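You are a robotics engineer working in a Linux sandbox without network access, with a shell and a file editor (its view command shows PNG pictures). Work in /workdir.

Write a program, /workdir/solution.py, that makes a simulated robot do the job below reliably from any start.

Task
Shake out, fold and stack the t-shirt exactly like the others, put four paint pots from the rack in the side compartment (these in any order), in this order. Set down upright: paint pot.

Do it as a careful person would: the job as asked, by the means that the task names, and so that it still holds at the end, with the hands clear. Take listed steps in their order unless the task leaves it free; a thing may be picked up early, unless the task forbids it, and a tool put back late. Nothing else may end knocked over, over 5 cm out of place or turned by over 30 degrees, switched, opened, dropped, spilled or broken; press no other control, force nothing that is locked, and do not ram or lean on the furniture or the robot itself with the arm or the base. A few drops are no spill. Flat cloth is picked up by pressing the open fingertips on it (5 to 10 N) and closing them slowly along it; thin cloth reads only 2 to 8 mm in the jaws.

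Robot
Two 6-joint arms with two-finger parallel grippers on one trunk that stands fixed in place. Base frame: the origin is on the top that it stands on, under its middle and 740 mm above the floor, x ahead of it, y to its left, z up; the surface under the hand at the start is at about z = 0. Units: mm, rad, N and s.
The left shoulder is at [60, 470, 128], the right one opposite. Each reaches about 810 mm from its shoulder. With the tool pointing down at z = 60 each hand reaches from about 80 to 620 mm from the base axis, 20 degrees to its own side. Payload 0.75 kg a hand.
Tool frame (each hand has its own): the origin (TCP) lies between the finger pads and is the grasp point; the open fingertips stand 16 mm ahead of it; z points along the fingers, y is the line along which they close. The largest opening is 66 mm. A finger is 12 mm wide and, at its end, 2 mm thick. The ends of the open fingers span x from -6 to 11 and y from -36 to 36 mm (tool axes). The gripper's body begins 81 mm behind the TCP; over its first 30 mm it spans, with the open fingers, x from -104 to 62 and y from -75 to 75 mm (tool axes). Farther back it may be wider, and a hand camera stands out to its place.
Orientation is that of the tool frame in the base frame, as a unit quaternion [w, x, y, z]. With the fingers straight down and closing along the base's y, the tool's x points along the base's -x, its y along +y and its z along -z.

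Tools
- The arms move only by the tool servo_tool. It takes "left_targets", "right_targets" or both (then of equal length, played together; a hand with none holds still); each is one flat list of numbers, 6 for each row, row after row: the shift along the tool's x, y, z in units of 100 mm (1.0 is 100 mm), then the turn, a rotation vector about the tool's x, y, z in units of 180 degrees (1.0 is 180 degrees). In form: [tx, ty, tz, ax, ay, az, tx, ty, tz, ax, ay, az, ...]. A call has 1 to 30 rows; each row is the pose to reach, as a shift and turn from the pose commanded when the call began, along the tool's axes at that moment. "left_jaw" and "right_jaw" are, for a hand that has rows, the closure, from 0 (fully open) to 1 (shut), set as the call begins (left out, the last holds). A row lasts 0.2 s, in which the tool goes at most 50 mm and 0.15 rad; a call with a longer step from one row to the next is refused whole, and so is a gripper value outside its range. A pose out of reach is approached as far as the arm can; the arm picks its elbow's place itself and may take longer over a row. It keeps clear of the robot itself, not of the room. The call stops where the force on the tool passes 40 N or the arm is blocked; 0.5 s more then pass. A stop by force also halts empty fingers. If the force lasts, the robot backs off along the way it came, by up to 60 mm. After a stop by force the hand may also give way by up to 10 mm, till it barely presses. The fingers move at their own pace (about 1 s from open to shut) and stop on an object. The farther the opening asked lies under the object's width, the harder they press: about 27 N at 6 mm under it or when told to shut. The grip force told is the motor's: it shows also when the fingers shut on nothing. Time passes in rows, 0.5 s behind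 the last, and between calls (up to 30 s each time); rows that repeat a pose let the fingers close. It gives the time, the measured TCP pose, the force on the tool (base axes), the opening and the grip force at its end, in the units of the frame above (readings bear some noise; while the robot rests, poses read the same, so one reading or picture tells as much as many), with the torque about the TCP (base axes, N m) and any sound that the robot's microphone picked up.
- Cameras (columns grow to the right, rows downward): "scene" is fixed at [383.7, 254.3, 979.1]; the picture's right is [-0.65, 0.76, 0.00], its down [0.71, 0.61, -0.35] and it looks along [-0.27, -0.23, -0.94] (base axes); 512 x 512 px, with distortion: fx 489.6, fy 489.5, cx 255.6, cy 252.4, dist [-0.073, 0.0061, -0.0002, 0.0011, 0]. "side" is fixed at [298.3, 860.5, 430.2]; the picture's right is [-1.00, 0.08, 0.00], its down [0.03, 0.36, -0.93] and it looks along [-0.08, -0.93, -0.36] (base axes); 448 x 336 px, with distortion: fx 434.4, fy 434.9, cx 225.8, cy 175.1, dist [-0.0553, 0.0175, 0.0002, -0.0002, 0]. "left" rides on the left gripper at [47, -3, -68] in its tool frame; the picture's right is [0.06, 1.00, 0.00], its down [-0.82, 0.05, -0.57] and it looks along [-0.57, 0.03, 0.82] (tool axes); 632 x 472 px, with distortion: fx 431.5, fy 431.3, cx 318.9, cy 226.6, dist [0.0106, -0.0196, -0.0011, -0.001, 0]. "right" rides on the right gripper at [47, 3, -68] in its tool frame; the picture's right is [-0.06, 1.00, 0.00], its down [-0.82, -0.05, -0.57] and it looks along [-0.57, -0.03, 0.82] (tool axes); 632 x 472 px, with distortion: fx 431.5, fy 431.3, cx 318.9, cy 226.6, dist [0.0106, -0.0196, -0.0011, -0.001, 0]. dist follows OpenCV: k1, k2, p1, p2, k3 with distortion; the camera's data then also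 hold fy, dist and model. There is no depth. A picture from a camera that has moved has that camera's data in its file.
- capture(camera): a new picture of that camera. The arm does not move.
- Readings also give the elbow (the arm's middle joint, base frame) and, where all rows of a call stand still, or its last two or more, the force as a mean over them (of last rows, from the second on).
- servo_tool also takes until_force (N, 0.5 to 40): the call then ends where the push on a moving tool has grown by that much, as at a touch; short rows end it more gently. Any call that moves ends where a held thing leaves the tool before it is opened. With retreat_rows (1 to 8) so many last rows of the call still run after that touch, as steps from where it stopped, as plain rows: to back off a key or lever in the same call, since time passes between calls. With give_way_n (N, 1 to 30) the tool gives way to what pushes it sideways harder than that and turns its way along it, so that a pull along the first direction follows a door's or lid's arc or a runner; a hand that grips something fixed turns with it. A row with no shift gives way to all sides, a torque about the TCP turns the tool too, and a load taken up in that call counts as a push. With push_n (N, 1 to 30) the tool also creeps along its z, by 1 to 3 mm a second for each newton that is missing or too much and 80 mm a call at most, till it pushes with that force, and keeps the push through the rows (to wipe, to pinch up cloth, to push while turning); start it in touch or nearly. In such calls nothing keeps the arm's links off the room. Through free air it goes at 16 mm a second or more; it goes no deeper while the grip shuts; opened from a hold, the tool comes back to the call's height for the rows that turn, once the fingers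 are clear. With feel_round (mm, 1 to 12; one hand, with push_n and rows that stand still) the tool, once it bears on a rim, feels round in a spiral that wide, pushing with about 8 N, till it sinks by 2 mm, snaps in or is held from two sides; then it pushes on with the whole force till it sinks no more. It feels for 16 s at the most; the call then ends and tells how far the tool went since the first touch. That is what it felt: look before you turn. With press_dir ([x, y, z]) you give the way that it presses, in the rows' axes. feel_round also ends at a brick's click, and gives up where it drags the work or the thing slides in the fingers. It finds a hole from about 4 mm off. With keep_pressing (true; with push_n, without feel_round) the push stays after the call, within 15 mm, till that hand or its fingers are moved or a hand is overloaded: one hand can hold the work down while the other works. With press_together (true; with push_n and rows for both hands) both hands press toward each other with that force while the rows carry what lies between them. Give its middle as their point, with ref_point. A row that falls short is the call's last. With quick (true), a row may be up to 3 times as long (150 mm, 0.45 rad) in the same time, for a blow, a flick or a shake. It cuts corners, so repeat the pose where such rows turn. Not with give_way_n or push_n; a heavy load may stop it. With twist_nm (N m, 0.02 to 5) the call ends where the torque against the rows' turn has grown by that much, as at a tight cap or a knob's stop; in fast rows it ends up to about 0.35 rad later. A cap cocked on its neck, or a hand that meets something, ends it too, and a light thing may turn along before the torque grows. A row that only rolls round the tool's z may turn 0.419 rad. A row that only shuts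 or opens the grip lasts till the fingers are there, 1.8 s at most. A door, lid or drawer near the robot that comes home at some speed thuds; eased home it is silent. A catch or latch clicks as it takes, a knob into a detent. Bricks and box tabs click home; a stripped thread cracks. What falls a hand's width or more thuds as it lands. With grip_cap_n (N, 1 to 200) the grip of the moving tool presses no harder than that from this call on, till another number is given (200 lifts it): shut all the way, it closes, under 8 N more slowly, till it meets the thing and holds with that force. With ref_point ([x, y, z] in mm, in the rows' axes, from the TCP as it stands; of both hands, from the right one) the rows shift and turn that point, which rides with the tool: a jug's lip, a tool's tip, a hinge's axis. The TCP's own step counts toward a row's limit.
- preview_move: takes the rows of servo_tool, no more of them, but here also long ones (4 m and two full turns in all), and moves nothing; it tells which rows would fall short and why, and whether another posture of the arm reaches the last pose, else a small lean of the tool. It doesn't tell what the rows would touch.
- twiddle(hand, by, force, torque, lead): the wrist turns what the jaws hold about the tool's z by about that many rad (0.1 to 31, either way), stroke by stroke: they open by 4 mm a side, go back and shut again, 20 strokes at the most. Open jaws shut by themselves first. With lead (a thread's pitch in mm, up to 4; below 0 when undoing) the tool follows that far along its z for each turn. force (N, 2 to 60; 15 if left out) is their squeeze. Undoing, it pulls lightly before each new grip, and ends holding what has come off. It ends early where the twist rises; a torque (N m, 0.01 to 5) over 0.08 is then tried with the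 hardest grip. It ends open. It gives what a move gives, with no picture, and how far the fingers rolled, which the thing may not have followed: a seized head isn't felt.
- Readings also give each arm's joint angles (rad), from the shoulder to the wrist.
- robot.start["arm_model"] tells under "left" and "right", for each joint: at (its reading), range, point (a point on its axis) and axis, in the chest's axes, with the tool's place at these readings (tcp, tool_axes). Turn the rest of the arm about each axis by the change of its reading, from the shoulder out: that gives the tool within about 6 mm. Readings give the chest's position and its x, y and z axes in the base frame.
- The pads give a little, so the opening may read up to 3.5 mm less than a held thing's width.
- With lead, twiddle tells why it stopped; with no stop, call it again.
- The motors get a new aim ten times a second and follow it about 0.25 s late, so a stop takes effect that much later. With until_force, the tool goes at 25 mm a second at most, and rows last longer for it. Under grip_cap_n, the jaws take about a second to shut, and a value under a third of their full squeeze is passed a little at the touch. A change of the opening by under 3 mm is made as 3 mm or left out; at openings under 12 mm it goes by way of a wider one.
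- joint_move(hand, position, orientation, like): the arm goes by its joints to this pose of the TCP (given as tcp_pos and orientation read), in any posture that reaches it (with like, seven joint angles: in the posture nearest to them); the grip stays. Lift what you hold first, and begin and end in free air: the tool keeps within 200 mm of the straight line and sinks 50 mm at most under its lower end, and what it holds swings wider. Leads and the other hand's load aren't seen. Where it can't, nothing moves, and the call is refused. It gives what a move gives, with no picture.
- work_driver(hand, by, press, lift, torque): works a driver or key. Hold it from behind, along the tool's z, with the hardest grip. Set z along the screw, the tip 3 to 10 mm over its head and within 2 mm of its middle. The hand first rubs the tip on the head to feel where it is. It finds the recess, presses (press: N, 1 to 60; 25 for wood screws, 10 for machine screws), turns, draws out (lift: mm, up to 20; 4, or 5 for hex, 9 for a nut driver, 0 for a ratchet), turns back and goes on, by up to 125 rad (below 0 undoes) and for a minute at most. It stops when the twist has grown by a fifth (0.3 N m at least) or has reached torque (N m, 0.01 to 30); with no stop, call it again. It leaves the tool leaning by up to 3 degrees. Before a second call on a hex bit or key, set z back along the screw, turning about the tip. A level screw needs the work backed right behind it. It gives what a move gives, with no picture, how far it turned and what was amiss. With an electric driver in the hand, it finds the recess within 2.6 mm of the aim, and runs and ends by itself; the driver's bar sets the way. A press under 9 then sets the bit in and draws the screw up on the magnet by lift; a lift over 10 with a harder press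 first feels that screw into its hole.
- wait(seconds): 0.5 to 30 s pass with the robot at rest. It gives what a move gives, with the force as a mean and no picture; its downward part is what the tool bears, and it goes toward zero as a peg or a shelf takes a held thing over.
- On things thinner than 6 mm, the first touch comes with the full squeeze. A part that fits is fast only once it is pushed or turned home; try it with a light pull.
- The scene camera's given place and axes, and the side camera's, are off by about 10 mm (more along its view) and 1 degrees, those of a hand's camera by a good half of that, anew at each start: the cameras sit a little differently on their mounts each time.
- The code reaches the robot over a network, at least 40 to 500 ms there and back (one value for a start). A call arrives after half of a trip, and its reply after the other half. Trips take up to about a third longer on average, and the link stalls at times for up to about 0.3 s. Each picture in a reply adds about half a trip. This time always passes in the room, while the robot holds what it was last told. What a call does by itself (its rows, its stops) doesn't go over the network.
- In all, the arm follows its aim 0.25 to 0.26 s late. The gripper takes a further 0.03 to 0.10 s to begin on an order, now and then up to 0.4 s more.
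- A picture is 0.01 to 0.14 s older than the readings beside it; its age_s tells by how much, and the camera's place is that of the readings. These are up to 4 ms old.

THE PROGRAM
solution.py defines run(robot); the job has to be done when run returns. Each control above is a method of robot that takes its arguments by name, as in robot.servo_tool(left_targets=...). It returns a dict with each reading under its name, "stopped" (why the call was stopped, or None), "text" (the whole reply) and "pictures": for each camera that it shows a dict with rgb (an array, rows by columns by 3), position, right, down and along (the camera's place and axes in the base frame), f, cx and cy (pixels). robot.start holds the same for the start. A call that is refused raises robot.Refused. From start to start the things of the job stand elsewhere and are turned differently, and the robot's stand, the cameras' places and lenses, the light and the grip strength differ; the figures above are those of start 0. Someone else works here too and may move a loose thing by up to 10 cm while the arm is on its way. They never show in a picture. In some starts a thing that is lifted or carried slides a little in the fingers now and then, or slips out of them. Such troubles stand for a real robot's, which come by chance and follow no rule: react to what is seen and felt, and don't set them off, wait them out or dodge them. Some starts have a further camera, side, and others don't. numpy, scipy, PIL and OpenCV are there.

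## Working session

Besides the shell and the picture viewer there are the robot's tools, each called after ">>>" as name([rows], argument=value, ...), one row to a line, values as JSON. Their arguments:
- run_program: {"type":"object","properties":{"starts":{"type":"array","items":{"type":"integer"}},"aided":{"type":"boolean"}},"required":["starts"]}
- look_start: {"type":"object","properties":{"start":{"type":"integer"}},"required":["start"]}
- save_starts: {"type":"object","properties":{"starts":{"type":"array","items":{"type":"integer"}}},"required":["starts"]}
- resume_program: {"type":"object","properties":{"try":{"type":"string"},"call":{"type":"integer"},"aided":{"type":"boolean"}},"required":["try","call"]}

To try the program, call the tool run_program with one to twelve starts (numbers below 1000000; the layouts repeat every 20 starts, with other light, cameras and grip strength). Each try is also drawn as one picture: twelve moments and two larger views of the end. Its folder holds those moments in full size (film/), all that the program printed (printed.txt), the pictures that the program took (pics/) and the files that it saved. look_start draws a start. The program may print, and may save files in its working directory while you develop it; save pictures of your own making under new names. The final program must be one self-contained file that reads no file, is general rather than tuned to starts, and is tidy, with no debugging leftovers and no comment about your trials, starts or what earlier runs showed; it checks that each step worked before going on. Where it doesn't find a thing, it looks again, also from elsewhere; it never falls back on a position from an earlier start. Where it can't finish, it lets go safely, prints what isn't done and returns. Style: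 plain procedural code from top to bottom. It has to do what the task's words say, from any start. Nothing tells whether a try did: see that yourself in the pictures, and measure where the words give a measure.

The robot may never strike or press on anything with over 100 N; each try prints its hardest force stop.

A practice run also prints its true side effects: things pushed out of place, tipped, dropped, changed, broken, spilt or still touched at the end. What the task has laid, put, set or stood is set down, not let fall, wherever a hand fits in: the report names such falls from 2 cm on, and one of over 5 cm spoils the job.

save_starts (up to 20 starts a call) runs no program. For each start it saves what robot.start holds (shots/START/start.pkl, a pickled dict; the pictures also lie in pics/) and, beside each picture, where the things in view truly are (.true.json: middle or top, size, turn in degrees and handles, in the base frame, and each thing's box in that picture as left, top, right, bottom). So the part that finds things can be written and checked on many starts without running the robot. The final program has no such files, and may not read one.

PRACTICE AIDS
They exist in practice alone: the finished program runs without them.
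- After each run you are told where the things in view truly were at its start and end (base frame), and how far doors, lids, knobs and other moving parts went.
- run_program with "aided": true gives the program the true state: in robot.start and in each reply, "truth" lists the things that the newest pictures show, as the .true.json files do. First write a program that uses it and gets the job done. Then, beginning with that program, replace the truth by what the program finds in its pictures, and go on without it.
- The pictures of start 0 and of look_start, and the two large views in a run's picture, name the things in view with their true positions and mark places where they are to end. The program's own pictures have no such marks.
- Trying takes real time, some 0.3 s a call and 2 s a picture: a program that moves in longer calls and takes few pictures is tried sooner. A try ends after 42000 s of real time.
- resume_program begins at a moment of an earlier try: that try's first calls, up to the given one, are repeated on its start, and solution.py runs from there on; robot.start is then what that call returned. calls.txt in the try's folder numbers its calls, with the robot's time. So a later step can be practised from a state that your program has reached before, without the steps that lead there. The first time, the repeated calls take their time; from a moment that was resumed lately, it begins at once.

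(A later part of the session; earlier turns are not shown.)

```bash
cd /workdir && cat parts/a_head.py parts/b_cam.py parts/c_shirt.py
```

```text
"""Shake out, fold and stack the t-shirt, then put the four paint pots in the side compartment.

Lengths are in mm in the base frame, headings in degrees from +x toward +y.
"""
import re

import cv2
import numpy as np
from scipy import ndimage
from scipy.optimize import least_squares
from scipy.spatial.transform import Rotation
import sys; sys.path.insert(0, '/workdir'); import dbg; from dbg import log  # DBG

HANDS = ("left", "right")
SHOULDER = {"left": np.array([60.0, 470, 128]), "right": np.array([60.0, -470, 128])}
TABLE_EDGE = 560
TIME_ALLOWED = 1500  # seconds, for the shirt

state = {"reading": {}, "command": {}, "goal": {}, "fold_line": -7.0}


class Setback(Exception):
    """A step did not go as planned."""


# ---------------------------------------------------------------- plane geometry

def unit(vector):
    return vector / max(np.linalg.norm(vector), 1e-9)


def heading(vector):
    return np.degrees(np.arctan2(vector[1], vector[0]))


def toward(angle):
    return np.array([np.cos(np.radians(angle)), np.sin(np.radians(angle))])


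def wrap(angle, period=360):
    return (angle + period / 2) % period - period / 2


def azimuth(hand, point):
    return heading(np.asarray(point)[:2] - SHOULDER[hand][:2])


def radius(hand, point):
    return np.linalg.norm(np.asarray(point)[:2] - SHOULDER[hand][:2])


def axes(angle):
    """Rows: the direction across a heading (to its right) and the direction along it."""
    return np.array([toward(angle - 90), toward(angle)])


def placed(frame, points):
    """Base-frame places of (across, along) points of a frame (x, y, heading)."""
    return frame[:2] + np.asarray(points, float) @ axes(frame[2])


def local(frame, points):
    return (points - frame[:2]) @ axes(frame[2]).T


# ---------------------------------------------------------------- cameras

CELL = 2.0
GRID = np.stack(np.meshgrid(np.arange(-160, 660, CELL), np.arange(-440, 860, CELL), indexing="ij"), -1)
PLATE_RADIUS, PLATE_TOP = 102.3, 8.0


def at_height(points, z):
    return np.concatenate([points, np.full(np.shape(points)[:-1] + (1,), z)], -1)


def project(camera, points):
    offset = points - camera["position"]
    depth = np.maximum(offset @ camera["along"], 1.0)
    x, y = offset @ camera["right"] / depth, offset @ camera["down"] / depth
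    k1, k2, p1, p2, k3 = camera["dist"]
    r2 = np.minimum(x * x + y * y, 1.5)
    gain = 1 + k1 * r2 + k2 * r2 ** 2 + k3 * r2 ** 3
    u = x * gain + 2 * p1 * x * y + p2 * (r2 + 2 * x * x)
    v = y * gain + p1 * (r2 + 2 * y * y) + 2 * p2 * x * y
    return np.stack([camera["f"] * u + camera["cx"], camera["fy"] * v + camera["cy"]], -1)


def unproject(camera, pixels, z):
    matrix = np.array([[camera["f"], 0, camera["cx"]], [0, camera["fy"], camera["cy"]], [0, 0, 1]])
    pixels = np.asarray(pixels, float).reshape(-1, 1, 2)
    flat = cv2.undistortPoints(pixels, matrix, np.asarray(camera["dist"], float))[:, 0]
    rays = flat[:, :1] * camera["right"] + flat[:, 1:] * camera["down"] + camera["along"]
    return (camera["position"] + rays * (z - camera["position"][2]) / rays[:, 2:])[:, :2]


def corrected(camera, fix):
    """The camera shifted by fix[:3] and turned by the rotation vector fix[3:]."""
    turn = Rotation.from_rotvec(fix[3:]).as_matrix()
    turned = {name: turn @ camera[name] for name in ("right", "down", "along")}
    return {**camera, **turned, "position": camera["position"] + fix[:3]}


def sample(camera, image, points, outside=np.nan):
    pixels = project(camera, points)
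    return ndimage.map_coordinates(image, [pixels[..., 1], pixels[..., 0]], order=1, cval=outside)


def on_grid(image, points):
    index = (points - GRID[0, 0]) / CELL
    return ndimage.map_coordinates(image, np.moveaxis(index, -1, 0), order=1, mode="nearest")


def softened(gap, scale):
    """Residuals whose squares make a loss that tolerates outliers."""
    return np.sign(gap) * np.sqrt(np.log1p((gap / scale) ** 2))


def signed_distance(mask):
    return ndimage.distance_transform_edt(~mask) - ndimage.distance_transform_edt(mask)


def calibrate_scene(camera):
    """The scene camera's mounting error, from the rims of the arms' octagonal base plates."""
    light = np.log(camera["rgb"].astype(float).mean(2) + 10)
    angles = np.radians(np.repeat([-135, -90, -45, 0, 45, 90, 135], 9))
    normal = np.c_[np.cos(angles), np.sin(angles), 0 * angles]
    tangent = np.c_[-np.sin(angles), np.cos(angles), 0 * angles]
    octagon = PLATE_RADIUS * normal + np.tile(np.linspace(-32, 32, 9), 7)[:, None] * tangent
    rims = [octagon + [x, y, PLATE_TOP] for x, y, _ in SHOULDER.values()]
    shifts = np.array([[x, y, 0.0] for x in range(-70, 71, 2) for y in range(-70, 71, 2)])
    scores = []
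    for rim in rims:
        at = rim + shifts[:, None]
        step = np.nan_to_num(sample(camera, light, at + 3 * normal) - sample(camera, light, at - 3 * normal))
        scores.append(np.clip(step, -0.5, 0.5).sum(1).reshape(71, 71))
    support = [ndimage.maximum_filter(score, 25) for score in scores]
    guess = np.vstack([rims[k] + shifts[np.argmax(scores[k] + support[1 - k])] for k in (0, 1)])
    rim, normal = np.vstack(rims), np.vstack([normal, normal])
    reach = np.arange(-6, 6.01, 0.25)
    fix = np.zeros(6)
    for scale in (3.0, 1.0, 1.0):
        seen = corrected(camera, fix)
        level = sample(seen, light, guess[:, None] + reach[:, None] * normal[:, None])
        good = level[:, -1] - level[:, 0] > 0.4
        rise = np.clip(np.diff(np.exp(level[good]), axis=1), 0, None) ** 2
        offset = rise @ (reach[1:] - 0.125) / rise.sum(1)
        pixels = project(seen, guess[good] + offset[:, None] * normal[good])

        def misfit(trial):
            gap = (unproject(corrected(camera, trial), pixels, PLATE_TOP) - rim[good, :2]) * normal[good, :2]
            return np.r_[softened(gap.sum(1), scale), trial[:3] / [8, 8, 14], trial[3:] / np.radians(0.8)]

        fix = least_squares(misfit, fix, x_scale=[10] * 3 + [0.01] * 3).x
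        guess = rim
    return fix


# ---------------------------------------------------------------- seeing the shirt

# The flat shirt in its own frame: across, and along from the middle of the neck toward the hem.
HALF = np.array([[174, 455], [180, 175], [216, 175], [273, 83], [57, -13], [30, 0]], float)
OUTLINE = np.vstack([HALF, HALF[::-1] * [-1, 1]])
HEM, SLEEVE = HALF[0], HALF[3]
CLOTH_TOP = 4.0
HUES = {"green": (128, 28), "blue": (228, 22), "yellow": (54, 12), "red": (0, 15)}


def is_cloth(rgb):
    red, green, blue = np.moveaxis(cv2.GaussianBlur(rgb, (3, 3), 0.6).astype(float), -1, 0)
    return (green - red > 0.25 * green + 4) & (blue - red > 0.2 * green) & (green > 0.85 * blue)


def colour_mask(camera, colour):
    """The pixels that have this colour, once the pale things in view are made grey."""
    rgb = camera["rgb"].astype(np.float32)
    pale = np.median(rgb[(rgb.min(2) > 0.7 * rgb.max(2)) & (rgb.max(2) > 80)], axis=0)
    hue, saturation, value = np.moveaxis(cv2.cvtColor(rgb / pale, cv2.COLOR_RGB2HSV), -1, 0)
    middle, spread = HUES[colour]
    return (np.abs(wrap(hue - middle)) < spread) & (saturation > 0.33) & (value > 0.25)


def classify(camera):
    """Per pixel: 1 for cloth, 0 where the dark robot hides the table, -1 for the rest."""
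    cloth = ndimage.binary_opening(is_cloth(camera["rgb"]))
    light = camera["rgb"].mean(2)
    dark = ndimage.binary_opening((light < 0.5 * np.percentile(light, 70)) & ~cloth, iterations=3)
    return np.where(ndimage.binary_dilation(dark, iterations=3), 0.0, np.where(cloth, 1.0, -1.0))


def from_above(camera, labels):
    return sample(camera, labels, at_height(GRID, CLOTH_TOP), outside=0.0)


def area(mask):
    return mask.sum() * CELL ** 2


def largest(mask):
    parts, count = ndimage.label(mask)
    return parts == 1 + np.argmax(np.bincount(parts.ravel(), minlength=count + 2)[1:])


def silhouette(view):
    """The loose shirt's cells in a view from above, with its print filled in."""
    cloth = (view > 0.02) & (GRID[..., 1] > -20)
    return largest(ndimage.binary_fill_holes(ndimage.binary_closing(cloth, iterations=3)))


def with_print(mask, yellow):
    """The silhouette without the notch that the print makes where it meets an edge."""
    if not mask.any():
        return mask
    hull = filled(cv2.convexHull(np.argwhere(mask).astype(np.int32))[:, 0], mask.shape)
    middle = largest(ndimage.binary_opening(yellow & hull & (GRID[..., 1] > 70), iterations=3))
    return ndimage.binary_fill_holes(mask | (hull & (CELL * ndimage.distance_transform_edt(~middle) < 42) & middle.any()))


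def rim_of(mask, known):
    """Points on the mask's edge, where that edge is really seen."""
    edge = mask & ~ndimage.binary_erosion(mask)
    return GRID[edge & ndimage.binary_erosion(known, iterations=4)]


def register(camera, labels, rim):
    """A hand camera corrected so that it sees the shirt's edge where the scene camera does."""
    if len(rim) < 60:
        return camera
    points = at_height(rim[::3], CLOTH_TOP)
    distance = signed_distance(ndimage.binary_fill_holes(labels > 0))
    hidden = ndimage.binary_dilation(labels == 0, iterations=3).astype(float)

    def gaps(fix):
        trial = corrected(camera, fix)
        unseen = sample(trial, hidden, points, outside=1.0) > 0.5
        return np.where(unseen, 8.0, sample(trial, distance, points, outside=0.0))

    def misfit(fix, scale):
        return np.r_[0.3 * softened(gaps(fix), scale), fix[:3] / 7, fix[3:] / np.radians(3)]

    turns = np.radians(np.arange(-6, 6.1, 1.5))
    fix = min((np.r_[0, 0, 0, a, b, c] for a in turns for b in turns for c in turns),
              key=lambda trial: np.sum(misfit(trial, 10) ** 2))
    for scale in (6, 2):
        fix = least_squares(misfit, fix, x_scale=[10] * 3 + [0.01] * 3, args=(scale,)).x
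    state["last_fix"] = fix  # DBG
    return corrected(camera, fix)


def combine(scene, hand):
    """From two cameras: the shirt's cells, the cells seen at all, and the cells of the print."""
    view = from_above(scene, classify(scene))
    known = ndimage.binary_erosion(ndimage.binary_closing(view != 0), iterations=2)
    labels = classify(hand)
    other = from_above(register(hand, labels, rim_of(silhouette(view), known)), labels)
    both = np.where(known, view, other)
    mask = with_print(silhouette(both), from_above(scene, colour_mask(scene, "yellow") * 1.0) > 0.5)
    printed = largest(ndimage.binary_closing(ndimage.binary_opening(mask & (both < -0.5)), iterations=4))
    return mask, known | ndimage.binary_closing(other != 0), printed


def cut(polygon, normal, limit):
    """The polygon without what lies farther than limit along normal."""
    kept = []
    for a, b in zip(polygon, np.roll(polygon, -1, axis=0)):
        over_a, over_b = a @ normal - limit, b @ normal - limit
        if over_a <= 0:
            kept.append(a)
        if over_a * over_b < 0:
            kept.append(a + (b - a) * over_a / (over_a - over_b))
    return np.array(kept)


def filled(polygon, shape):
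    """A mask of a polygon given in cell units."""
    corners = np.round(16 * polygon[:, ::-1]).astype(np.int32)
    return cv2.fillPoly(np.zeros(shape, np.uint8), [corners], 1, shift=4) > 0


def traced(polygon):
    """Evenly spaced points round a polygon."""
    closed = np.vstack([polygon, polygon[0]])
    length = np.r_[0, np.cumsum(np.linalg.norm(np.diff(closed, axis=0), axis=1))]
    steps = np.arange(0, length[-1], 8)
    return np.c_[np.interp(steps, length, closed[:, 0]), np.interp(steps, length, closed[:, 1])]


def refine(mask, known, points, frame):
    """The frame near the given one that lays the points best on the silhouette's edge."""
    distance = CELL * signed_distance(mask)
    points = points[on_grid(known.astype(float), placed(frame, points)) > 0.5]
    for scale in (12, 4):
        frame = least_squares(lambda trial: softened(on_grid(distance, placed(trial, points)), scale),
                              frame, x_scale=[4, 4, 1]).x
    return frame


def match(mask, known, polygon, angles):
    """How well a polygon can cover the silhouette (overlap over union), and its frame."""
    size, half = 4 * CELL, 48
    coarse = np.pad(np.where(mask, 1.0, -1.0 * known)[::4, ::4], half, constant_values=-1).astype(np.float32)
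    middle = (polygon.min(0) + polygon.max(0)) / 2
    best = (-np.inf, None)
    for angle in angles:
        kernel = filled((polygon - middle) @ axes(angle) / size + half, (2 * half + 1,) * 2)
        _, score, _, (column, row) = cv2.minMaxLoc(cv2.matchTemplate(coarse, kernel.astype(np.float32), cv2.TM_CCORR))
        if score > best[0]:
            best = (score, np.r_[GRID[4 * row, 4 * column] - middle @ axes(angle), angle])
    frame = refine(mask, known, traced(polygon), best[1])
    model = filled((placed(frame, polygon) - GRID[0, 0]) / CELL, mask.shape)
    return (model & mask).sum() / max((mask | (model & known)).sum(), 1), frame


DIAGONAL = np.array([0.640, 0.769])
# The shapes that the shirt takes when it is laid down by two of its corners, with the least fit that counts.
SHAPES = {
    "open": (cut(OUTLINE, np.array([0.0, -1.0]), -55), 0.74),
    "by sleeve +1": (cut(OUTLINE, DIAGONAL, 225), 0.83),
    "by sleeve -1": (cut(OUTLINE, DIAGONAL * [-1, 1], 225), 0.83),
}


def recognise(mask, known, expected):
    """The name and frame of the shape that the silhouette has, among expected names and headings; else None twice."""
    if area(mask) < 85000:
        return None, None
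    fits = {name: match(mask, known, SHAPES[name][0], range(angle - 25, angle + 26, 5)) for name, angle in expected.items()}
    name = max(fits, key=lambda name: fits[name][0] - SHAPES[name][1])
    log('   fits', {n: round(f[0], 2) for n, f in fits.items()})  # DBG
    return (name, fits[name][1]) if fits[name][0] > SHAPES[name][1] else (None, None)


def extent(mask, frame, axis, places):
    """The silhouette's two edges along one axis of a frame, near these places on the other axis."""
    points = local(frame, GRID[mask])
    bands = [points[np.abs(points[:, 1 - axis] - place) < 5, axis] for place in places]
    return np.array([[band.min(), band.max()] if len(band) else [0, 0] for band in bands])


def squared(mask, frame):
    """The frame at the middle of the shirt's straight lower edge, square to it, near a frame that is roughly so."""
    places = np.array([-130, -110, -90, -70, 70, 90, 110, 130])
    slope, offset = np.polyfit(places, extent(mask, frame, 1, places)[:, 1], 1)
    frame = np.r_[placed(frame, [0, offset]), frame[2] + np.degrees(np.arctan(slope))]
    frame[:2] = placed(frame, [extent(mask, frame, 0, [-15, -25, -35]).mean(), 0])
    return frame


def waist_frame(mask, printed):
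    """The frame at the print's lower edge if the shirt lies open and face up, hem toward the robot; else None."""
    if area(printed) < 4000:
        return None
    frame, places = np.r_[GRID[printed].mean(0), 175], np.arange(20, 150, 15)
    for _ in range(3):
        frame[:2] = placed(frame, [0, np.percentile(local(frame, GRID[printed])[:, 1], 99)])
        sides = extent(mask, frame, 0, places)
        slope, offset = np.polyfit(places, sides.mean(1), 1)
        frame = np.r_[placed(frame, [offset, 0]), frame[2] - np.degrees(np.arctan(slope))]
    aside = local(frame, GRID[printed])[:, 0].mean()
    log('   body', frame, np.int32(np.diff(sides).ravel()), round(aside), np.int32(extent(mask, frame, 1, [-140, 0, 140])[:, 1]))  # DBG
    square = abs(wrap(frame[2] - 175)) < 22 and abs(aside) < 20 and np.abs(np.diff(sides) - 345).max() < 24
    return frame if square else None
```

```bash
cd /workdir && cat parts/d_box.py parts/e_motion.py
```

```text
# ---------------------------------------------------------------- seeing the pile, the box and the pots

PILE_HALF, PILE_IN_BOX, PILE_TOP = np.array([107.5, 122.0]), np.array([47.0, 4.0]), 45.0
BOX_HALF, BOX_RIM, DIVIDER = np.array([171.0, 146.0]), 30.0, -79.5
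POT_RADIUS, POT_HEIGHT = 16.5, 48.0
CORNERS = np.array([[1, 1], [1, -1], [-1, -1], [-1, 1]])


def find_pile(scene):
    """The pile's frame: its middle, heading from the collar toward the fold. None if it is hidden."""
    cloth = sample(scene, is_cloth(scene["rgb"]) * 1.0, at_height(GRID, 30.0), outside=0.0) > 0.5
    cloth &= GRID[..., 1] < 30
    cloth = largest(ndimage.binary_opening(ndimage.binary_closing(cloth, iterations=2), iterations=2))
    if area(cloth) < 25000:
        return None
    middle, size, angle = cv2.minAreaRect(GRID[cloth].astype(np.float32))
    if not all(195 < side < 290 for side in size):
        return None
    sides = traced(PILE_HALF * CORNERS)
    sides = sides[np.min(np.abs(sides) - PILE_HALF, axis=1) < -25]
    return refine(cloth, np.ones_like(cloth), sides, np.r_[middle, wrap(angle, 90)])


def rim_score(camera):
    """A function that tells how well a frame of the box lies on its bright rim and divider."""
    steps = np.linspace(-0.9, 0.9, 25)
    lines = [(np.c_[across + 0 * steps, BOX_HALF[1] * steps], [1, 0]) for across in (-BOX_HALF[0], DIVIDER, BOX_HALF[0])]
    lines += [(np.c_[BOX_HALF[0] * steps, along + 0 * steps], [0, 1]) for along in (-BOX_HALF[1], BOX_HALF[1])]
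    points = np.vstack([line for line, _ in lines])
    normals = np.repeat([normal for _, normal in lines], len(steps), axis=0)
    light = np.log(camera["rgb"].mean(2) + 10)

    def score(frame):
        before, on, after = (sample(camera, light, at_height(placed(frame, points + k * normals), BOX_RIM))
                             for k in (-4, 0, 4))
        return np.nan_to_num(np.clip(on - np.maximum(before, after), -0.05, 0.15)).mean()

    return score


def find_box(scene, pile):
    """The frame of the box round the pile; its side compartment lies at negative across."""
    def near_pile(x, y, angle):
        return np.r_[placed(np.r_[pile[:2] + [x, y], angle], -PILE_IN_BOX), angle]

    score, shifts = rim_score(scene), np.arange(-10, 11, 2)
    return max((near_pile(x, y, pile[2] + turn) for x in shifts for y in shifts for turn in np.arange(-8, 8.1, 0.75)),
               key=score)


def pile_frame():
    return np.r_[placed(state["box"], PILE_IN_BOX), state["box"][2]]


def track_box(scene):
    """Updates the box's frame and the y of its wall beside the free table, if this picture shows them."""
    pile = find_pile(scene)
    frames = [] if pile is None else [find_box(scene, pile)]
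    if "box" in state:
        frames.append(find_box(scene, pile_frame()))
    if frames:
        state["box"] = max(frames, key=rim_score(scene))
        state["wall"] = max(placed(state["box"], [-BOX_HALF[0], 100])[1], 20)
        log('BOX', state["box"], 'pile', pile, 'wall', state['wall'], round(rim_score(scene)(state["box"]), 3))  # DBG


def find_pot(camera, colour, pile):
    """Where the pot with this lid stands, or None."""
    lid = sample(camera, colour_mask(camera, colour) * 1.0, at_height(GRID, POT_HEIGHT + 2), outside=0.0)
    distance = CELL * np.linalg.norm(np.indices((31, 31)) - 15, axis=0)
    disc, ring = distance < 14, (distance > 24) & (distance < 30)
    score = cv2.filter2D(lid, -1, disc / disc.sum() - 2 * ring / ring.sum())
    score[np.all(np.abs(local(pile, GRID)) < PILE_HALF, axis=-1) | (GRID[..., 0] > TABLE_EDGE)] = 0
    state['pot_score'] = score.max()  # DBG
    if score.max() < 0.85:
        return None
    best = GRID[np.unravel_index(np.argmax(score), score.shape)]
    return GRID[(lid > 0.5) & (np.linalg.norm(GRID - best, axis=-1) < 24)].mean(0)


def calibrate_hand(camera, tcp, turn):
    """A hand camera shifted so that it sees the ends of its wide open fingers where they are."""
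    light = camera["rgb"].max(2)
    dark = ndimage.binary_opening(light < 0.33 * np.percentile(light, 80), iterations=2)
    ends, pixels = [], []
    for side in (-1, 1):
        corners = tcp + np.array([[5, 34 * side, 16], [-4.5, 33 * side, 16]]) @ turn.T
        window = np.linalg.norm(np.indices(dark.shape)[::-1].T - project(camera, corners).mean(0), axis=-1).T < 110
        finger = np.argwhere(largest(dark & window))[:, ::-1]
        if len(finger) < 500:
            return None
        for corner, outward in zip(corners, ([-0.7 * side, -0.7], [-side, 0.05])):
            extent = finger @ outward
            ends.append(corner)
            pixels.append(finger[extent > extent.max() - 0.8].mean(0))

    def misfit(shift):
        return (project(corrected(camera, np.r_[shift, 0, 0, 0]), np.array(ends)) - pixels).ravel()

    shift = least_squares(misfit, np.zeros(3)).x
    state["hand_fix"] = (np.round(turn.T @ shift, 1), np.round(misfit(shift)))  # DBG
    return turn.T @ shift if np.abs(misfit(shift)).max() < 12 and np.linalg.norm(shift) < 25 else None


def measure_lid(camera, colour, expected):
    """The middle of a lid's top, from its outline in a close picture. None if it is not near the expected place."""
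    parts, _ = ndimage.label(ndimage.binary_opening(colour_mask(camera, colour), iterations=3))
    blobs = [np.argwhere(parts == k)[:, ::-1] for k in 1 + np.flatnonzero(np.bincount(parts.ravel())[1:] > 2500)]
    if not blobs:
        return None
    blob = min(blobs, key=lambda blob: np.linalg.norm(blob.mean(0) - project(camera, expected)))
    outward = np.array([toward(angle) for angle in range(0, 181, 15)])
    circle = at_height(POT_RADIUS * np.array([toward(angle) for angle in range(0, 360, 5)]), 0.0)

    def misfit(middle):
        return (project(camera, middle + circle) @ outward.T).max(0) - (blob @ outward.T).max(0) - 0.5

    middle = least_squares(misfit, expected).x
    state["lid_fit"] = (np.round(middle - expected, 1), np.round(np.abs(misfit(middle)).max(), 1))  # DBG
    return middle if np.abs(misfit(middle)).max() < 6 and np.linalg.norm(middle - expected) < 35 else None


# ---------------------------------------------------------------- moving the arms
# A hand's goal is (x, y, z, yaw, lean). It points down, tipped by lean toward its yaw, and further outward
# if it has to be to reach.

PARK = {"left": (400, 660, 340, -106, 0), "right": (280, -430, 280, 20, 0)}
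TILTS = np.arange(0, 130, 0.5)


def call(name, **arguments):
    robot = state["robot"]
    try:
        reply = getattr(robot, name)(**arguments)
    except robot.Refused as refusal:
        for hand in HANDS:
            adopt_reading(hand)
        raise Setback(f"{name} was refused: {refusal}")
    state["reading"].update(reply)
    dbg.called(state, name, arguments, reply)  # DBG
    return reply


def look(camera):
    picture = call("capture", camera=camera)["pictures"][camera]
    return corrected(picture, state["scene_fix"]) if camera == "scene" else picture


def tcp(hand):
    return np.array(state["reading"][hand + "_tcp_pos"], float)


def tool_axes(hand):
    return Rotation.from_quat(np.roll(state["reading"][hand + "_orientation"], -1)).as_matrix()


def force(hand):
    return np.array(state["reading"][hand + "_contact_force"], float)


def opening(hand):
    return state["reading"][hand + "_gripper_width"]


def holds_cloth(hand):
    return 0.8 < opening(hand) < 22


def adopt_reading(hand):
    """Makes the measured pose the commanded one, as the robot itself does after a stop."""
    turn = tool_axes(hand)
    axis = np.cross(turn[:, 2], [0, 0, -1.0])
    upright = Rotation.from_rotvec(unit(axis) * np.arctan2(np.linalg.norm(axis), -turn[2, 2])).as_matrix() @ turn
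    outward = azimuth(hand, tcp(hand))
    state["command"][hand] = (tcp(hand), turn)
    state["goal"][hand] = np.r_[tcp(hand), outward + wrap(heading(-upright[:, 0]) - outward), 0]


def tipped(tilts, angle):
    return Rotation.from_rotvec(np.radians(np.reshape(tilts, (-1, 1))) * np.r_[toward(angle - 90), 0]).as_matrix()


def pose(hand, goal):
    """The pose to command for a goal: raised by the arm's sag, with the least tilt that the arm needs."""
    place = goal[:3] + [0, 0, 21 * min(1, (radius(hand, goal) / 620) ** 2)]
    down = Rotation.from_euler("z", goal[3], degrees=True).as_matrix() @ np.diag([-1.0, 1, -1])
    inward = np.interp(radius(hand, goal), [150, 215], [17, 0])
    down = tipped(goal[4], goal[3])[0] @ down
    turns = tipped(TILTS - inward, azimuth(hand, goal)) @ down
    wrist = place - 200 * turns[:, :, 2] - SHOULDER[hand]
    stretch, level = np.linalg.norm(wrist, axis=1), np.linalg.norm(wrist[:, :2], axis=1) + 1e-6
    rise = np.arctan2(wrist[:, 2], level) - np.arccos(np.clip(stretch / 606, 0, 1))
    forearm = np.c_[wrist[:, :2] * (np.cos(rise) / level)[:, None], np.sin(rise)]
    bend = np.degrees(np.arccos(np.clip((forearm * turns[:, :, 2]).sum(1), -1, 1)))
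    excess = np.maximum(stretch - 590, bend - 118)
    if excess.min() > 10: log('  !! out of reach', hand, np.round(goal), round(excess.min()))  # DBG
    return place, turns[np.argmax(excess <= max(0, excess.min() + 1))]


def play(paths, jaws=None, **options):
    """Sends lists of poses as rows; jaws are openings in mm."""
    for first in range(0, len(next(iter(paths.values()))), 30):
        arguments = dict(options)
        for hand, path in paths.items():
            origin, basis = state["command"][hand]
            rows = [np.r_[basis.T @ (place - origin) / 100, Rotation.from_matrix(basis.T @ turn).as_rotvec() / np.pi]
                    for place, turn in path[first:first + 30]]
            arguments[hand + "_targets"] = np.ravel(rows).tolist()
            state["command"][hand] = path[first:first + 30][-1]
            if jaws and hand in jaws:
                arguments[hand + "_jaw"] = max(0.0, 1 - jaws[hand] / 66)
        reply = call("servo_tool", **arguments)
        shortfalls = [float(gap) for gap in re.findall(r"short by ([\d.]+) mm", reply["text"])]
        if shortfalls: log('  !! short', shortfalls)  # DBG
        if reply["stopped"] or max(shortfalls, default=0) > 20:
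            for hand in paths:
                adopt_reading(hand)
            raise Setback(reply["stopped"] or "a pose was out of reach")


def between(first, second, share):
    swing = Rotation.from_matrix(first[1].T @ second[1]).as_rotvec()
    return first[0] + (second[0] - first[0]) * share, first[1] @ Rotation.from_rotvec(swing * share).as_matrix()


def paced(paths, step):
    """The paths resampled together, so that no row shifts by more than step or turns too far."""
    cost = 1e-9
    for path in paths.values():
        places, turns = np.array([p for p, _ in path]), Rotation.from_matrix([t for _, t in path])
        cost = np.maximum(cost, np.linalg.norm(np.diff(places, axis=0), axis=1) / step)
        cost = np.maximum(cost, (turns[:-1].inv() * turns[1:]).magnitude() / 0.14)
    total = np.r_[0, np.cumsum(cost)]
    marks = np.interp(np.linspace(0, total[-1], int(np.ceil(total[-1])) + 1)[1:], total, np.arange(len(total)))
    indices = np.minimum(marks.astype(int), len(total) - 2)
    return {hand: [between(path[i], path[i + 1], mark - i) for mark, i in zip(marks, indices)]
            for hand, path in paths.items()}


def go(ways, jaws=None, step=48):
    """Moves the hands through equally many goals each; angles that are left out stay."""
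    paths = {}
    for hand, way in ways.items():
        paths[hand] = [state["command"][hand]]
        for point in way:
            start = state["goal"][hand]
            end = np.r_[point, start[len(point):]]
            place, turn = pose(hand, start)
            shift = paths[hand][-1][0] - place
            swing = Rotation.from_matrix(turn.T @ paths[hand][-1][1]).as_rotvec()
            for share in np.linspace(0, 1, 13)[1:]:
                place, turn = pose(hand, start + (end - start) * share)
                paths[hand].append((place + shift * (1 - share), turn @ Rotation.from_rotvec(swing * (1 - share)).as_matrix()))
            state["goal"][hand] = end
    play(paced(paths, step), jaws)


def grip(jaws, **options):
    play({hand: [state["command"][hand]] for hand in jaws}, jaws, **options)


def jump(hand, goal):
    """Goes by the joints, which also clears any offset that a stop has left in the command."""
    goal = state["goal"][hand] = np.array(goal, float)
    place, turn = state["command"][hand] = pose(hand, goal)
    like = list(state["reading"][hand + "_joint angles"])
    like[4], like[6] = 0.0, float(np.radians(goal[3] - azimuth(hand, goal)))
    orientation = np.roll(Rotation.from_matrix(turn).as_quat(), 1)
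    if call("joint_move", hand=hand, position=place.tolist(), orientation=orientation.tolist(), like=like)["stopped"]:
        adopt_reading(hand)
        raise Setback(f"the {hand} arm was stopped")


def park():
    if any(np.abs(state["goal"][hand] - PARK[hand]).max() > 1 or opening(hand) < 60 for hand in HANDS):
        go({hand: [PARK[hand]] for hand in HANDS}, jaws=dict.fromkeys(HANDS, 66))
        for hand in HANDS:
            jump(hand, PARK[hand])


def press(places, least=5.5):
    """From just above these TCP places, lowers each hand till it bears on what is below with the least force."""
    rest = {hand: min(force(hand)[2], 4) for hand in places}
    give = {hand: 0.15 + 3 * (radius(hand, place) / 1000) ** 2 for hand, place in places.items()}
    ways = {hand: [place - (tcp(hand) - state["goal"][hand][:3]) - [0, 0, 4 * give[hand] - 1]]
            for hand, place in places.items()}
    for _ in range(6):
        go(ways, step=20)
        push = {hand: force(hand)[2] - rest[hand] for hand in places}
        log('   press', *[(h, np.round(tcp(h) - places[h], 1).tolist(), round(push[h], 1)) for h in places])  # DBG
        ways = {hand: [state["goal"][hand][:3] - [0, 0, np.clip((least + 2.5 - push[hand]) * give[hand], 2, 10)]]
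                for hand in places if push[hand] < least}
        if not ways:
            break
```

```bash
cd /workdir && cat parts/f_cloth.py parts/g_spread.py
```

```text
# ---------------------------------------------------------------- handling cloth

def survey():
    """Parks the hands and looks at the shirt on the table."""
    park()
    scene = look("scene")
    mask, known, printed = combine(scene, look("left"))
    track_box(scene)
    state["bare"] = known & ~mask
    return mask, known, printed


def cloth_on_table():
    """The cells where the scene camera sees cloth beside the box just now."""
    scene = look("scene")
    return ndimage.binary_opening((from_above(scene, classify(scene)) > 0.5) & (GRID[..., 1] > 0), iterations=2)


def check_unmoved():
    """Makes sure that no cloth lies where the last survey saw none."""
    if "bare" in state:
        new = area(ndimage.binary_opening(state.pop("bare") & cloth_on_table(), iterations=4))
        log('   changed', new)  # DBG
        if new > 3000:
            raise Setback("the shirt has been moved")


def can_pinch(hand, points):
    """Whether the hand reaches these places on the table without touching the box, the rack or the mast."""
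    x, y = np.moveaxis(points, -1, 0)
    distance = np.linalg.norm(points - SHOULDER[hand][:2], axis=-1)
    from_box = np.linalg.norm(np.maximum(np.abs(local(state["box"], points)) - BOX_HALF, 0), axis=-1)
    least_x, least_gap = (52, 40) if hand == "right" else (-40, 30)
    free = (from_box > least_gap) & ((x > 215) | (y > 105)) & (x > least_x) & (x < TABLE_EDGE - 22)
    return free & (distance > 150) & (distance < 745)


def reachable_spot(hand, mask, spot, tolerance=35):
    """The spot, or a place on the cloth near it if the hand cannot pinch there; None if there is none."""
    if can_pinch(hand, spot):
        return spot
    distance = np.linalg.norm(GRID - spot, axis=-1)
    good = (CELL * ndimage.distance_transform_edt(mask) >= 10) & can_pinch(hand, GRID) & (distance < tolerance)
    return GRID[good][np.argmin(distance[good])] if good.any() else None


def inside_tip(mask, tip, inset=17):
    cells = GRID[mask]
    return tip + inset * unit(cells[np.linalg.norm(cells - tip, axis=1) < 45].mean(0) - tip)


def corner_spot(mask, frame, point, outward):
    """A place to pinch just inside the silhouette's corner, near a point of the shirt's frame."""
    cells = GRID[mask]
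    distance = np.linalg.norm(cells - placed(frame, point), axis=1)
    cells = cells[distance < max(55, distance.min() + 25)]
    return inside_tip(mask, cells[np.argmax(local(frame, cells) @ outward)], 19)


def aimed(hand, spot, yaw=None):
    """A pinch at a spot; a hand that has to tilt far keeps its yaw outward, so that both fingers touch."""
    outward = azimuth(hand, spot)
    if yaw is None:
        return (*spot, outward)
    freedom = np.interp(radius(hand, spot), [180, 220, 570, 650], [10, 90, 90, 0])
    return (*spot, outward + np.clip(wrap(yaw - outward, 180), -freedom, freedom))


def pinch(spots, width=38, height=0.0, sweep=None):
    """Presses the open fingertips on the cloth at each (x, y, yaw) and closes them; tries again on a thin catch.

    With a sweep, (opening, shift), the left hand moves as it closes, to gather the edges of two layers."""
    places, widths, wads = {}, dict.fromkeys(spots, width), dict.fromkeys(spots, 2.0)
    if sweep:
        widths["left"], wads["left"] = sweep[0], 4.5
    for hand, (x, y, yaw) in spots.items():
        turn = pose(hand, np.array([x, y, height + 18, yaw, 0]))[1]
        places[hand] = np.array([x, y, height + 3 + 8 * abs(turn[2, 0])]) - turn @ [2.5, 0, 16]
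    go({hand: [(*place[:2], max(state["goal"][hand][2], place[2] + 70), spots[hand][2], 0),
               place + [0, 0, 70], place + [0, 0, 22]] for hand, place in places.items()}, widths)
    check_unmoved()
    for last_try in (False, False, True):
        press(places)
        if sweep and "left" in places:
            go({"left": [state["goal"]["left"][:3] + np.r_[sweep[1], 0]]}, {"left": 0}, step=7)
        grip(dict.fromkeys(places, 0))
        places = {hand: place for hand, place in places.items()
                  if not (holds_cloth(hand) and (last_try or opening(hand) > wads[hand]))}
        if not places:
            return
        log('   MISSED', {h: opening(h) for h in places})  # DBG
        grip({hand: widths[hand] for hand in places})
        go({hand: [place + [0, 0, 45], place + [0, 0, 22]] for hand, place in places.items()},
           {hand: min(66, widths[hand] + 8) for hand in places})
    raise Setback("the fingers did not catch the cloth")


def check_held(*hands):
    if not all(holds_cloth(hand) for hand in hands):
        raise Setback("the shirt slipped from the fingers")


def shake(*hands, depth=80):
    strokes = [depth, 0, depth, 0, 0]
    play({hand: [(state["command"][hand][0] - [0, 0, stroke], state["command"][hand][1]) for stroke in strokes]
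          for hand in hands}, quick=True)
    check_held(*hands)


def let_go(*hands, width=42):
    """Opens the hands and draws them back along their fingers, then up."""
    grip(dict.fromkeys(hands, width))
    backs = {hand: state["goal"][hand][:3] - 35 * state["command"][hand][1][:, 2] for hand in hands}
    go({hand: [back + [0, 0, 15], back + [0, 0, 110]] for hand, back in backs.items()})


def hold_line():
    """The heading, the distance and the downward slope from the right hand to the left one."""
    line = state["goal"]["left"][:3] - state["goal"]["right"][:3]
    span = np.linalg.norm(line)
    return 90 + wrap(heading(line) - 90), span, -np.degrees(np.arcsin(line[2] / span))


def carry(*stations, step=48):
    """Moves both hands as one. A station is the right hand's x, y, z and the hold line; its slope may be left out."""
    now = np.r_[state["goal"]["right"][:3], hold_line()]
    spin = {hand: state["goal"][hand][3] - now[3] for hand in HANDS}
    ways = {hand: [] for hand in HANDS}
    for station in stations:
        station = np.r_[station, 0.0][:6]
        turning = np.abs(station - now)[[3, 5]].max()
        for x, y, z, angle, span, slope in np.linspace(now, station, 2 + int(turning / 15))[1:]:
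            level, drop = span * toward(slope)
            for hand, place in (("right", (x, y, z)), ("left", (*([x, y] + level * toward(angle)), z - drop))):
                outward = azimuth(hand, place)
                ways[hand].append((*place, np.clip(spin[hand] + angle, outward - 166, outward + 166)))
        now = station
    go(ways, step=step)
    check_held(*HANDS)


HANG = {"left": (215, 130, 640, -20, 0), "right": (260, 130, 590, 60, 0)}
TRAIL = {"left": [(215, 90, 565), (330, 625, 45)], "right": [(270, 165, 480), (290, 215, 50)]}


def withdraw(hand):
    """Opens a hand, lifts it and parks it."""
    x, y, z = state["goal"][hand][:3]
    grip({hand: 50})
    if z < 170:
        back = np.array([x, y]) - 40 * toward(azimuth(hand, (x, y))) * (radius(hand, (x, y)) > 600)
        go({hand: [(*back, z + 110)]})
    go({hand: [PARK[hand]]})
    jump(hand, PARK[hand])


def recover():
    """After a setback: lays down on the free table whatever cloth is still held, and parks both hands."""
    for _ in range(4):
        try:
            holders = [hand for hand in HANDS if holds_cloth(hand)]
            aloft = [hand for hand in holders if tcp(hand)[2] > 75 or tcp(hand)[1] < 50]
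            keeper = aloft[0] if aloft else None
            for hand in HANDS:
                if hand != keeper:
                    withdraw(hand)
            if keeper:
                x, y, z = state["goal"][keeper][:3]
                inward = SHOULDER[keeper][:2] + toward(azimuth(keeper, (x, y))) * np.clip(radius(keeper, (x, y)), 300, 600)
                go({keeper: [(*inward, max(z, 600)), HANG[keeper], *TRAIL[keeper]]})
                withdraw(keeper)
            return
        except Setback as setback:
            log('  RECOVER', setback)  # DBG
            continue


# ---------------------------------------------------------------- shaking out

WHOLE_SIDES = {"open": (-1, 1), "by sleeve +1": (-1,), "by sleeve -1": (1,)}
BEYOND_EDGE = np.array([3000.0, 300])
# The right hand's x, y, z, with the hold line's heading and slope, while the shirt is laid by one side.
SIDE_LAY = [(505, 0, 515, 60, 0), (418, 125, 410, 58, 10), (237, 190, 265, 66, 12), (75, 245, 36, 62, 0)]


def by_side(mask, frame, side):
    """Pinches for this side's sleeve in the right hand and its hem in the left; None if they cannot reach."""
    sleeve = reachable_spot("right", mask, corner_spot(mask, frame, SLEEVE * [side, 1], [side, -0.3]), 60)
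    hem = reachable_spot("left", mask, corner_spot(mask, frame, HEM * [side, 1], [side, 1]))
    if sleeve is None or hem is None:
        return None
    return {"right": aimed("right", sleeve), "left": aimed("left", hem, heading(hem - sleeve))}


def shoulder_spot(hand, mask, frame, side):
    """A place just inside a sleeve's upper edge, near the shoulder, where the hand can pinch; None if there is none."""
    for inset in (15, 30):
        for across in side * np.array([195, 210, 180, 225, 165]):
            top, bottom = extent(mask, frame, 1, [across])[0]
            spot = placed(frame, [across - 6 * side, top + inset])
            if 15 < top < min(110, bottom - 2 * inset) and can_pinch(hand, spot):
                return spot
    return None


def by_shoulders(mask, frame, side):
    """Pinches for this side's shoulder in the right hand and the other one in the left; None if they cannot reach."""
    spots = {"right": shoulder_spot("right", mask, frame, side), "left": shoulder_spot("left", mask, frame, -side)}
    if any(spot is None for spot in spots.values()):
        return None
    return {hand: aimed(hand, spot) for hand, spot in spots.items()}


def loose_tip(mask, last_hold):
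    """The tip to lift next: the one farthest from the last hold, else the one that sticks out most."""
    edge = mask & ~ndimage.binary_erosion(mask)
    if last_hold is None:
        return GRID[edge][np.argmin(ndimage.gaussian_filter(mask * 1.0, 30 / CELL)[edge])]
    return GRID[edge][np.argmax(np.linalg.norm(GRID[edge] - last_hold, axis=1))]


def stretch_and_shake(station, widest):
    """Lifts the shirt with both hands to a station, pulls it taut and shakes it; returns the hands' distance."""
    (x, y), (angle, span, _) = state["goal"]["right"][:2], hold_line()
    lift = [(max(x, 90), y, 200, angle, span - 10)]
    if angle > 110:
        lift = [(x, y, 170, angle, min(span, 400)), (x - 20, y, 330, angle, 320), (420, 90, 400, 95, 320)]
    carry(*lift, (*station, min(span, widest - 15)))
    pulls = []
    while hold_line()[1] < widest and (len(pulls) < 2 or pulls[-1] < pulls[0] + 4):
        carry((*station, hold_line()[1] + 20))
        pulls.append(-force("left")[:2] @ toward(station[3]))
    log('   stretch', round(span), round(hold_line()[1]), np.array(pulls))  # DBG
    span = hold_line()[1] - 15
    carry((*station, span))
    shake(*HANDS)
    return span


def take_back():
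    """Lifts the shirt off the pile and trails it over the table."""
    pinch({"left": aimed("left", placed(pile_frame(), [-55, -70]))}, height=PILE_TOP + 15)
    recover()


def draw_out(mask, last_hold, both_hands):
    """Shakes the shirt by one tip and trails it over the table; with both hands, takes its far end too.

    Returns the place from which the next tip should be farthest."""
    spot = reachable_spot("left", mask, inside_tip(mask, loose_tip(mask, last_hold), 14), 500) if mask.any() else None
    if spot is None:
        return take_back()
    pinch({"left": aimed("left", spot)})
    go({"left": [(*spot, 200), (260, 230, 450), HANG["left"]]})
    shake("left", depth=100)
    go({"left": TRAIL["left"]})
    check_held("left")
    strip = cloth_on_table()
    end = inside_tip(strip, loose_tip(strip, tcp("left")[:2]), 16) if both_hands and strip.any() else None
    if end is not None: log('   far end', end, round(np.linalg.norm(end - tcp('left')[:2])), round(radius('right', end)))  # DBG
    if end is None or not can_pinch("right", end):
        let_go("left")
        return tcp("left")[:2]
    pinch({"right": aimed("right", end)})
    span = stretch_and_shake((150, 75, 420, 84), 525)
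    carry((150, 75, 380, 84, span), (504, state["wall"] + 42, 42, 95, span), step=42)
    let_go(*HANDS)
    return BEYOND_EDGE


def lay_by_shoulders():
    """Lifts the shirt by both shoulders, shakes it and lays it down with its hem toward the robot."""
    y = state["wall"] + 45
    span = stretch_and_shake((165, y + 65, 495, 79), 410)
    carry((140, y + 68, 415, 79, span), (502, y, 45, 80, span), step=42)
    let_go(*HANDS)


def lay_by_side():
    """Lifts the shirt by a sleeve and the hem below it, shakes it and draws it flat across the table."""
    (x, y), (angle, span, _) = state["goal"]["right"][:2], hold_line()
    log('   side hold', round(angle), round(span))  # DBG
    taut = min(span, 362)
    carry((x, y, 150, angle, span), (300, 105, 535, 80, taut))
    shake(*HANDS)
    shift = np.clip(state["wall"] - 45, -12, 10)
    path = [(x, y + shift, z, angle, taut, slope) for x, y, z, angle, slope in SIDE_LAY]
    carry(path[0])
    carry(*path[1:], step=42)
    let_go(*HANDS)


# The shapes that each move can leave, with their headings from the neck toward the hem.
OUTCOMES = {draw_out: {"open": 180, "by sleeve +1": 45, "by sleeve -1": 325},
            lay_by_side: {"open": 75}, lay_by_shoulders: {"open": 175}}


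def next_move(mask, name, frame, face_up, last_move):
    """The move that brings a known shape on, and its pinches; None twice if the hands can reach none.

    The shirt keeps its face up if the right hand takes side -1, and is turned over if it takes side +1."""
    right_side = -1 if face_up else 1
    options = [(lay_by_side, side) for side in sorted(WHOLE_SIDES[name], key=lambda side: side != right_side)]
    shoulders = [(lay_by_shoulders, right_side), (lay_by_shoulders, -right_side)]
    if last_move is not lay_by_shoulders and name != "by sleeve -1":
        options.insert(0, shoulders[0])
    for move, side in options + shoulders:
        pinches = (by_side if move is lay_by_side else by_shoulders)(mask, frame, side)
        if pinches:
            log('   move', move.__name__, side, {h: np.int32(p).tolist() for h, p in pinches.items()})  # DBG
            return move, pinches
    return None, None


def spread_shirt():
    """Works the shirt until it lies open and face up; returns its silhouette and the frame at its waist."""
    last_move, last_hold, lays = draw_out, None, 0
    while state["reading"]["clock"] < TIME_ALLOWED:
        try:
            mask, known, printed = survey()
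            waist = waist_frame(mask, printed)
            if waist is not None:
                log('ROUND ready', waist, 'area', area(mask), 'print', area(printed))  # DBG
                return mask, waist
            name, frame = recognise(mask, known, OUTCOMES[last_move]) if lays < 5 else (None, None)
            log('ROUND', name, frame, 'area', area(mask), 'print', area(printed))  # DBG
            move, pinches = next_move(mask, name, frame, area(printed) > 900, last_move) if name else (None, None)
            if move:
                lays += 1
                pinch(pinches)
                last_move, last_hold = move, None
                move()
            else:
                last_move, lays = draw_out, 0
                last_hold = draw_out(mask, last_hold, both_hands=area(mask) > 40000)
        except Setback as setback:
            log('SETBACK', setback)  # DBG
            recover()
            last_hold = None
    raise Setback("the shirt would not lie open")
```

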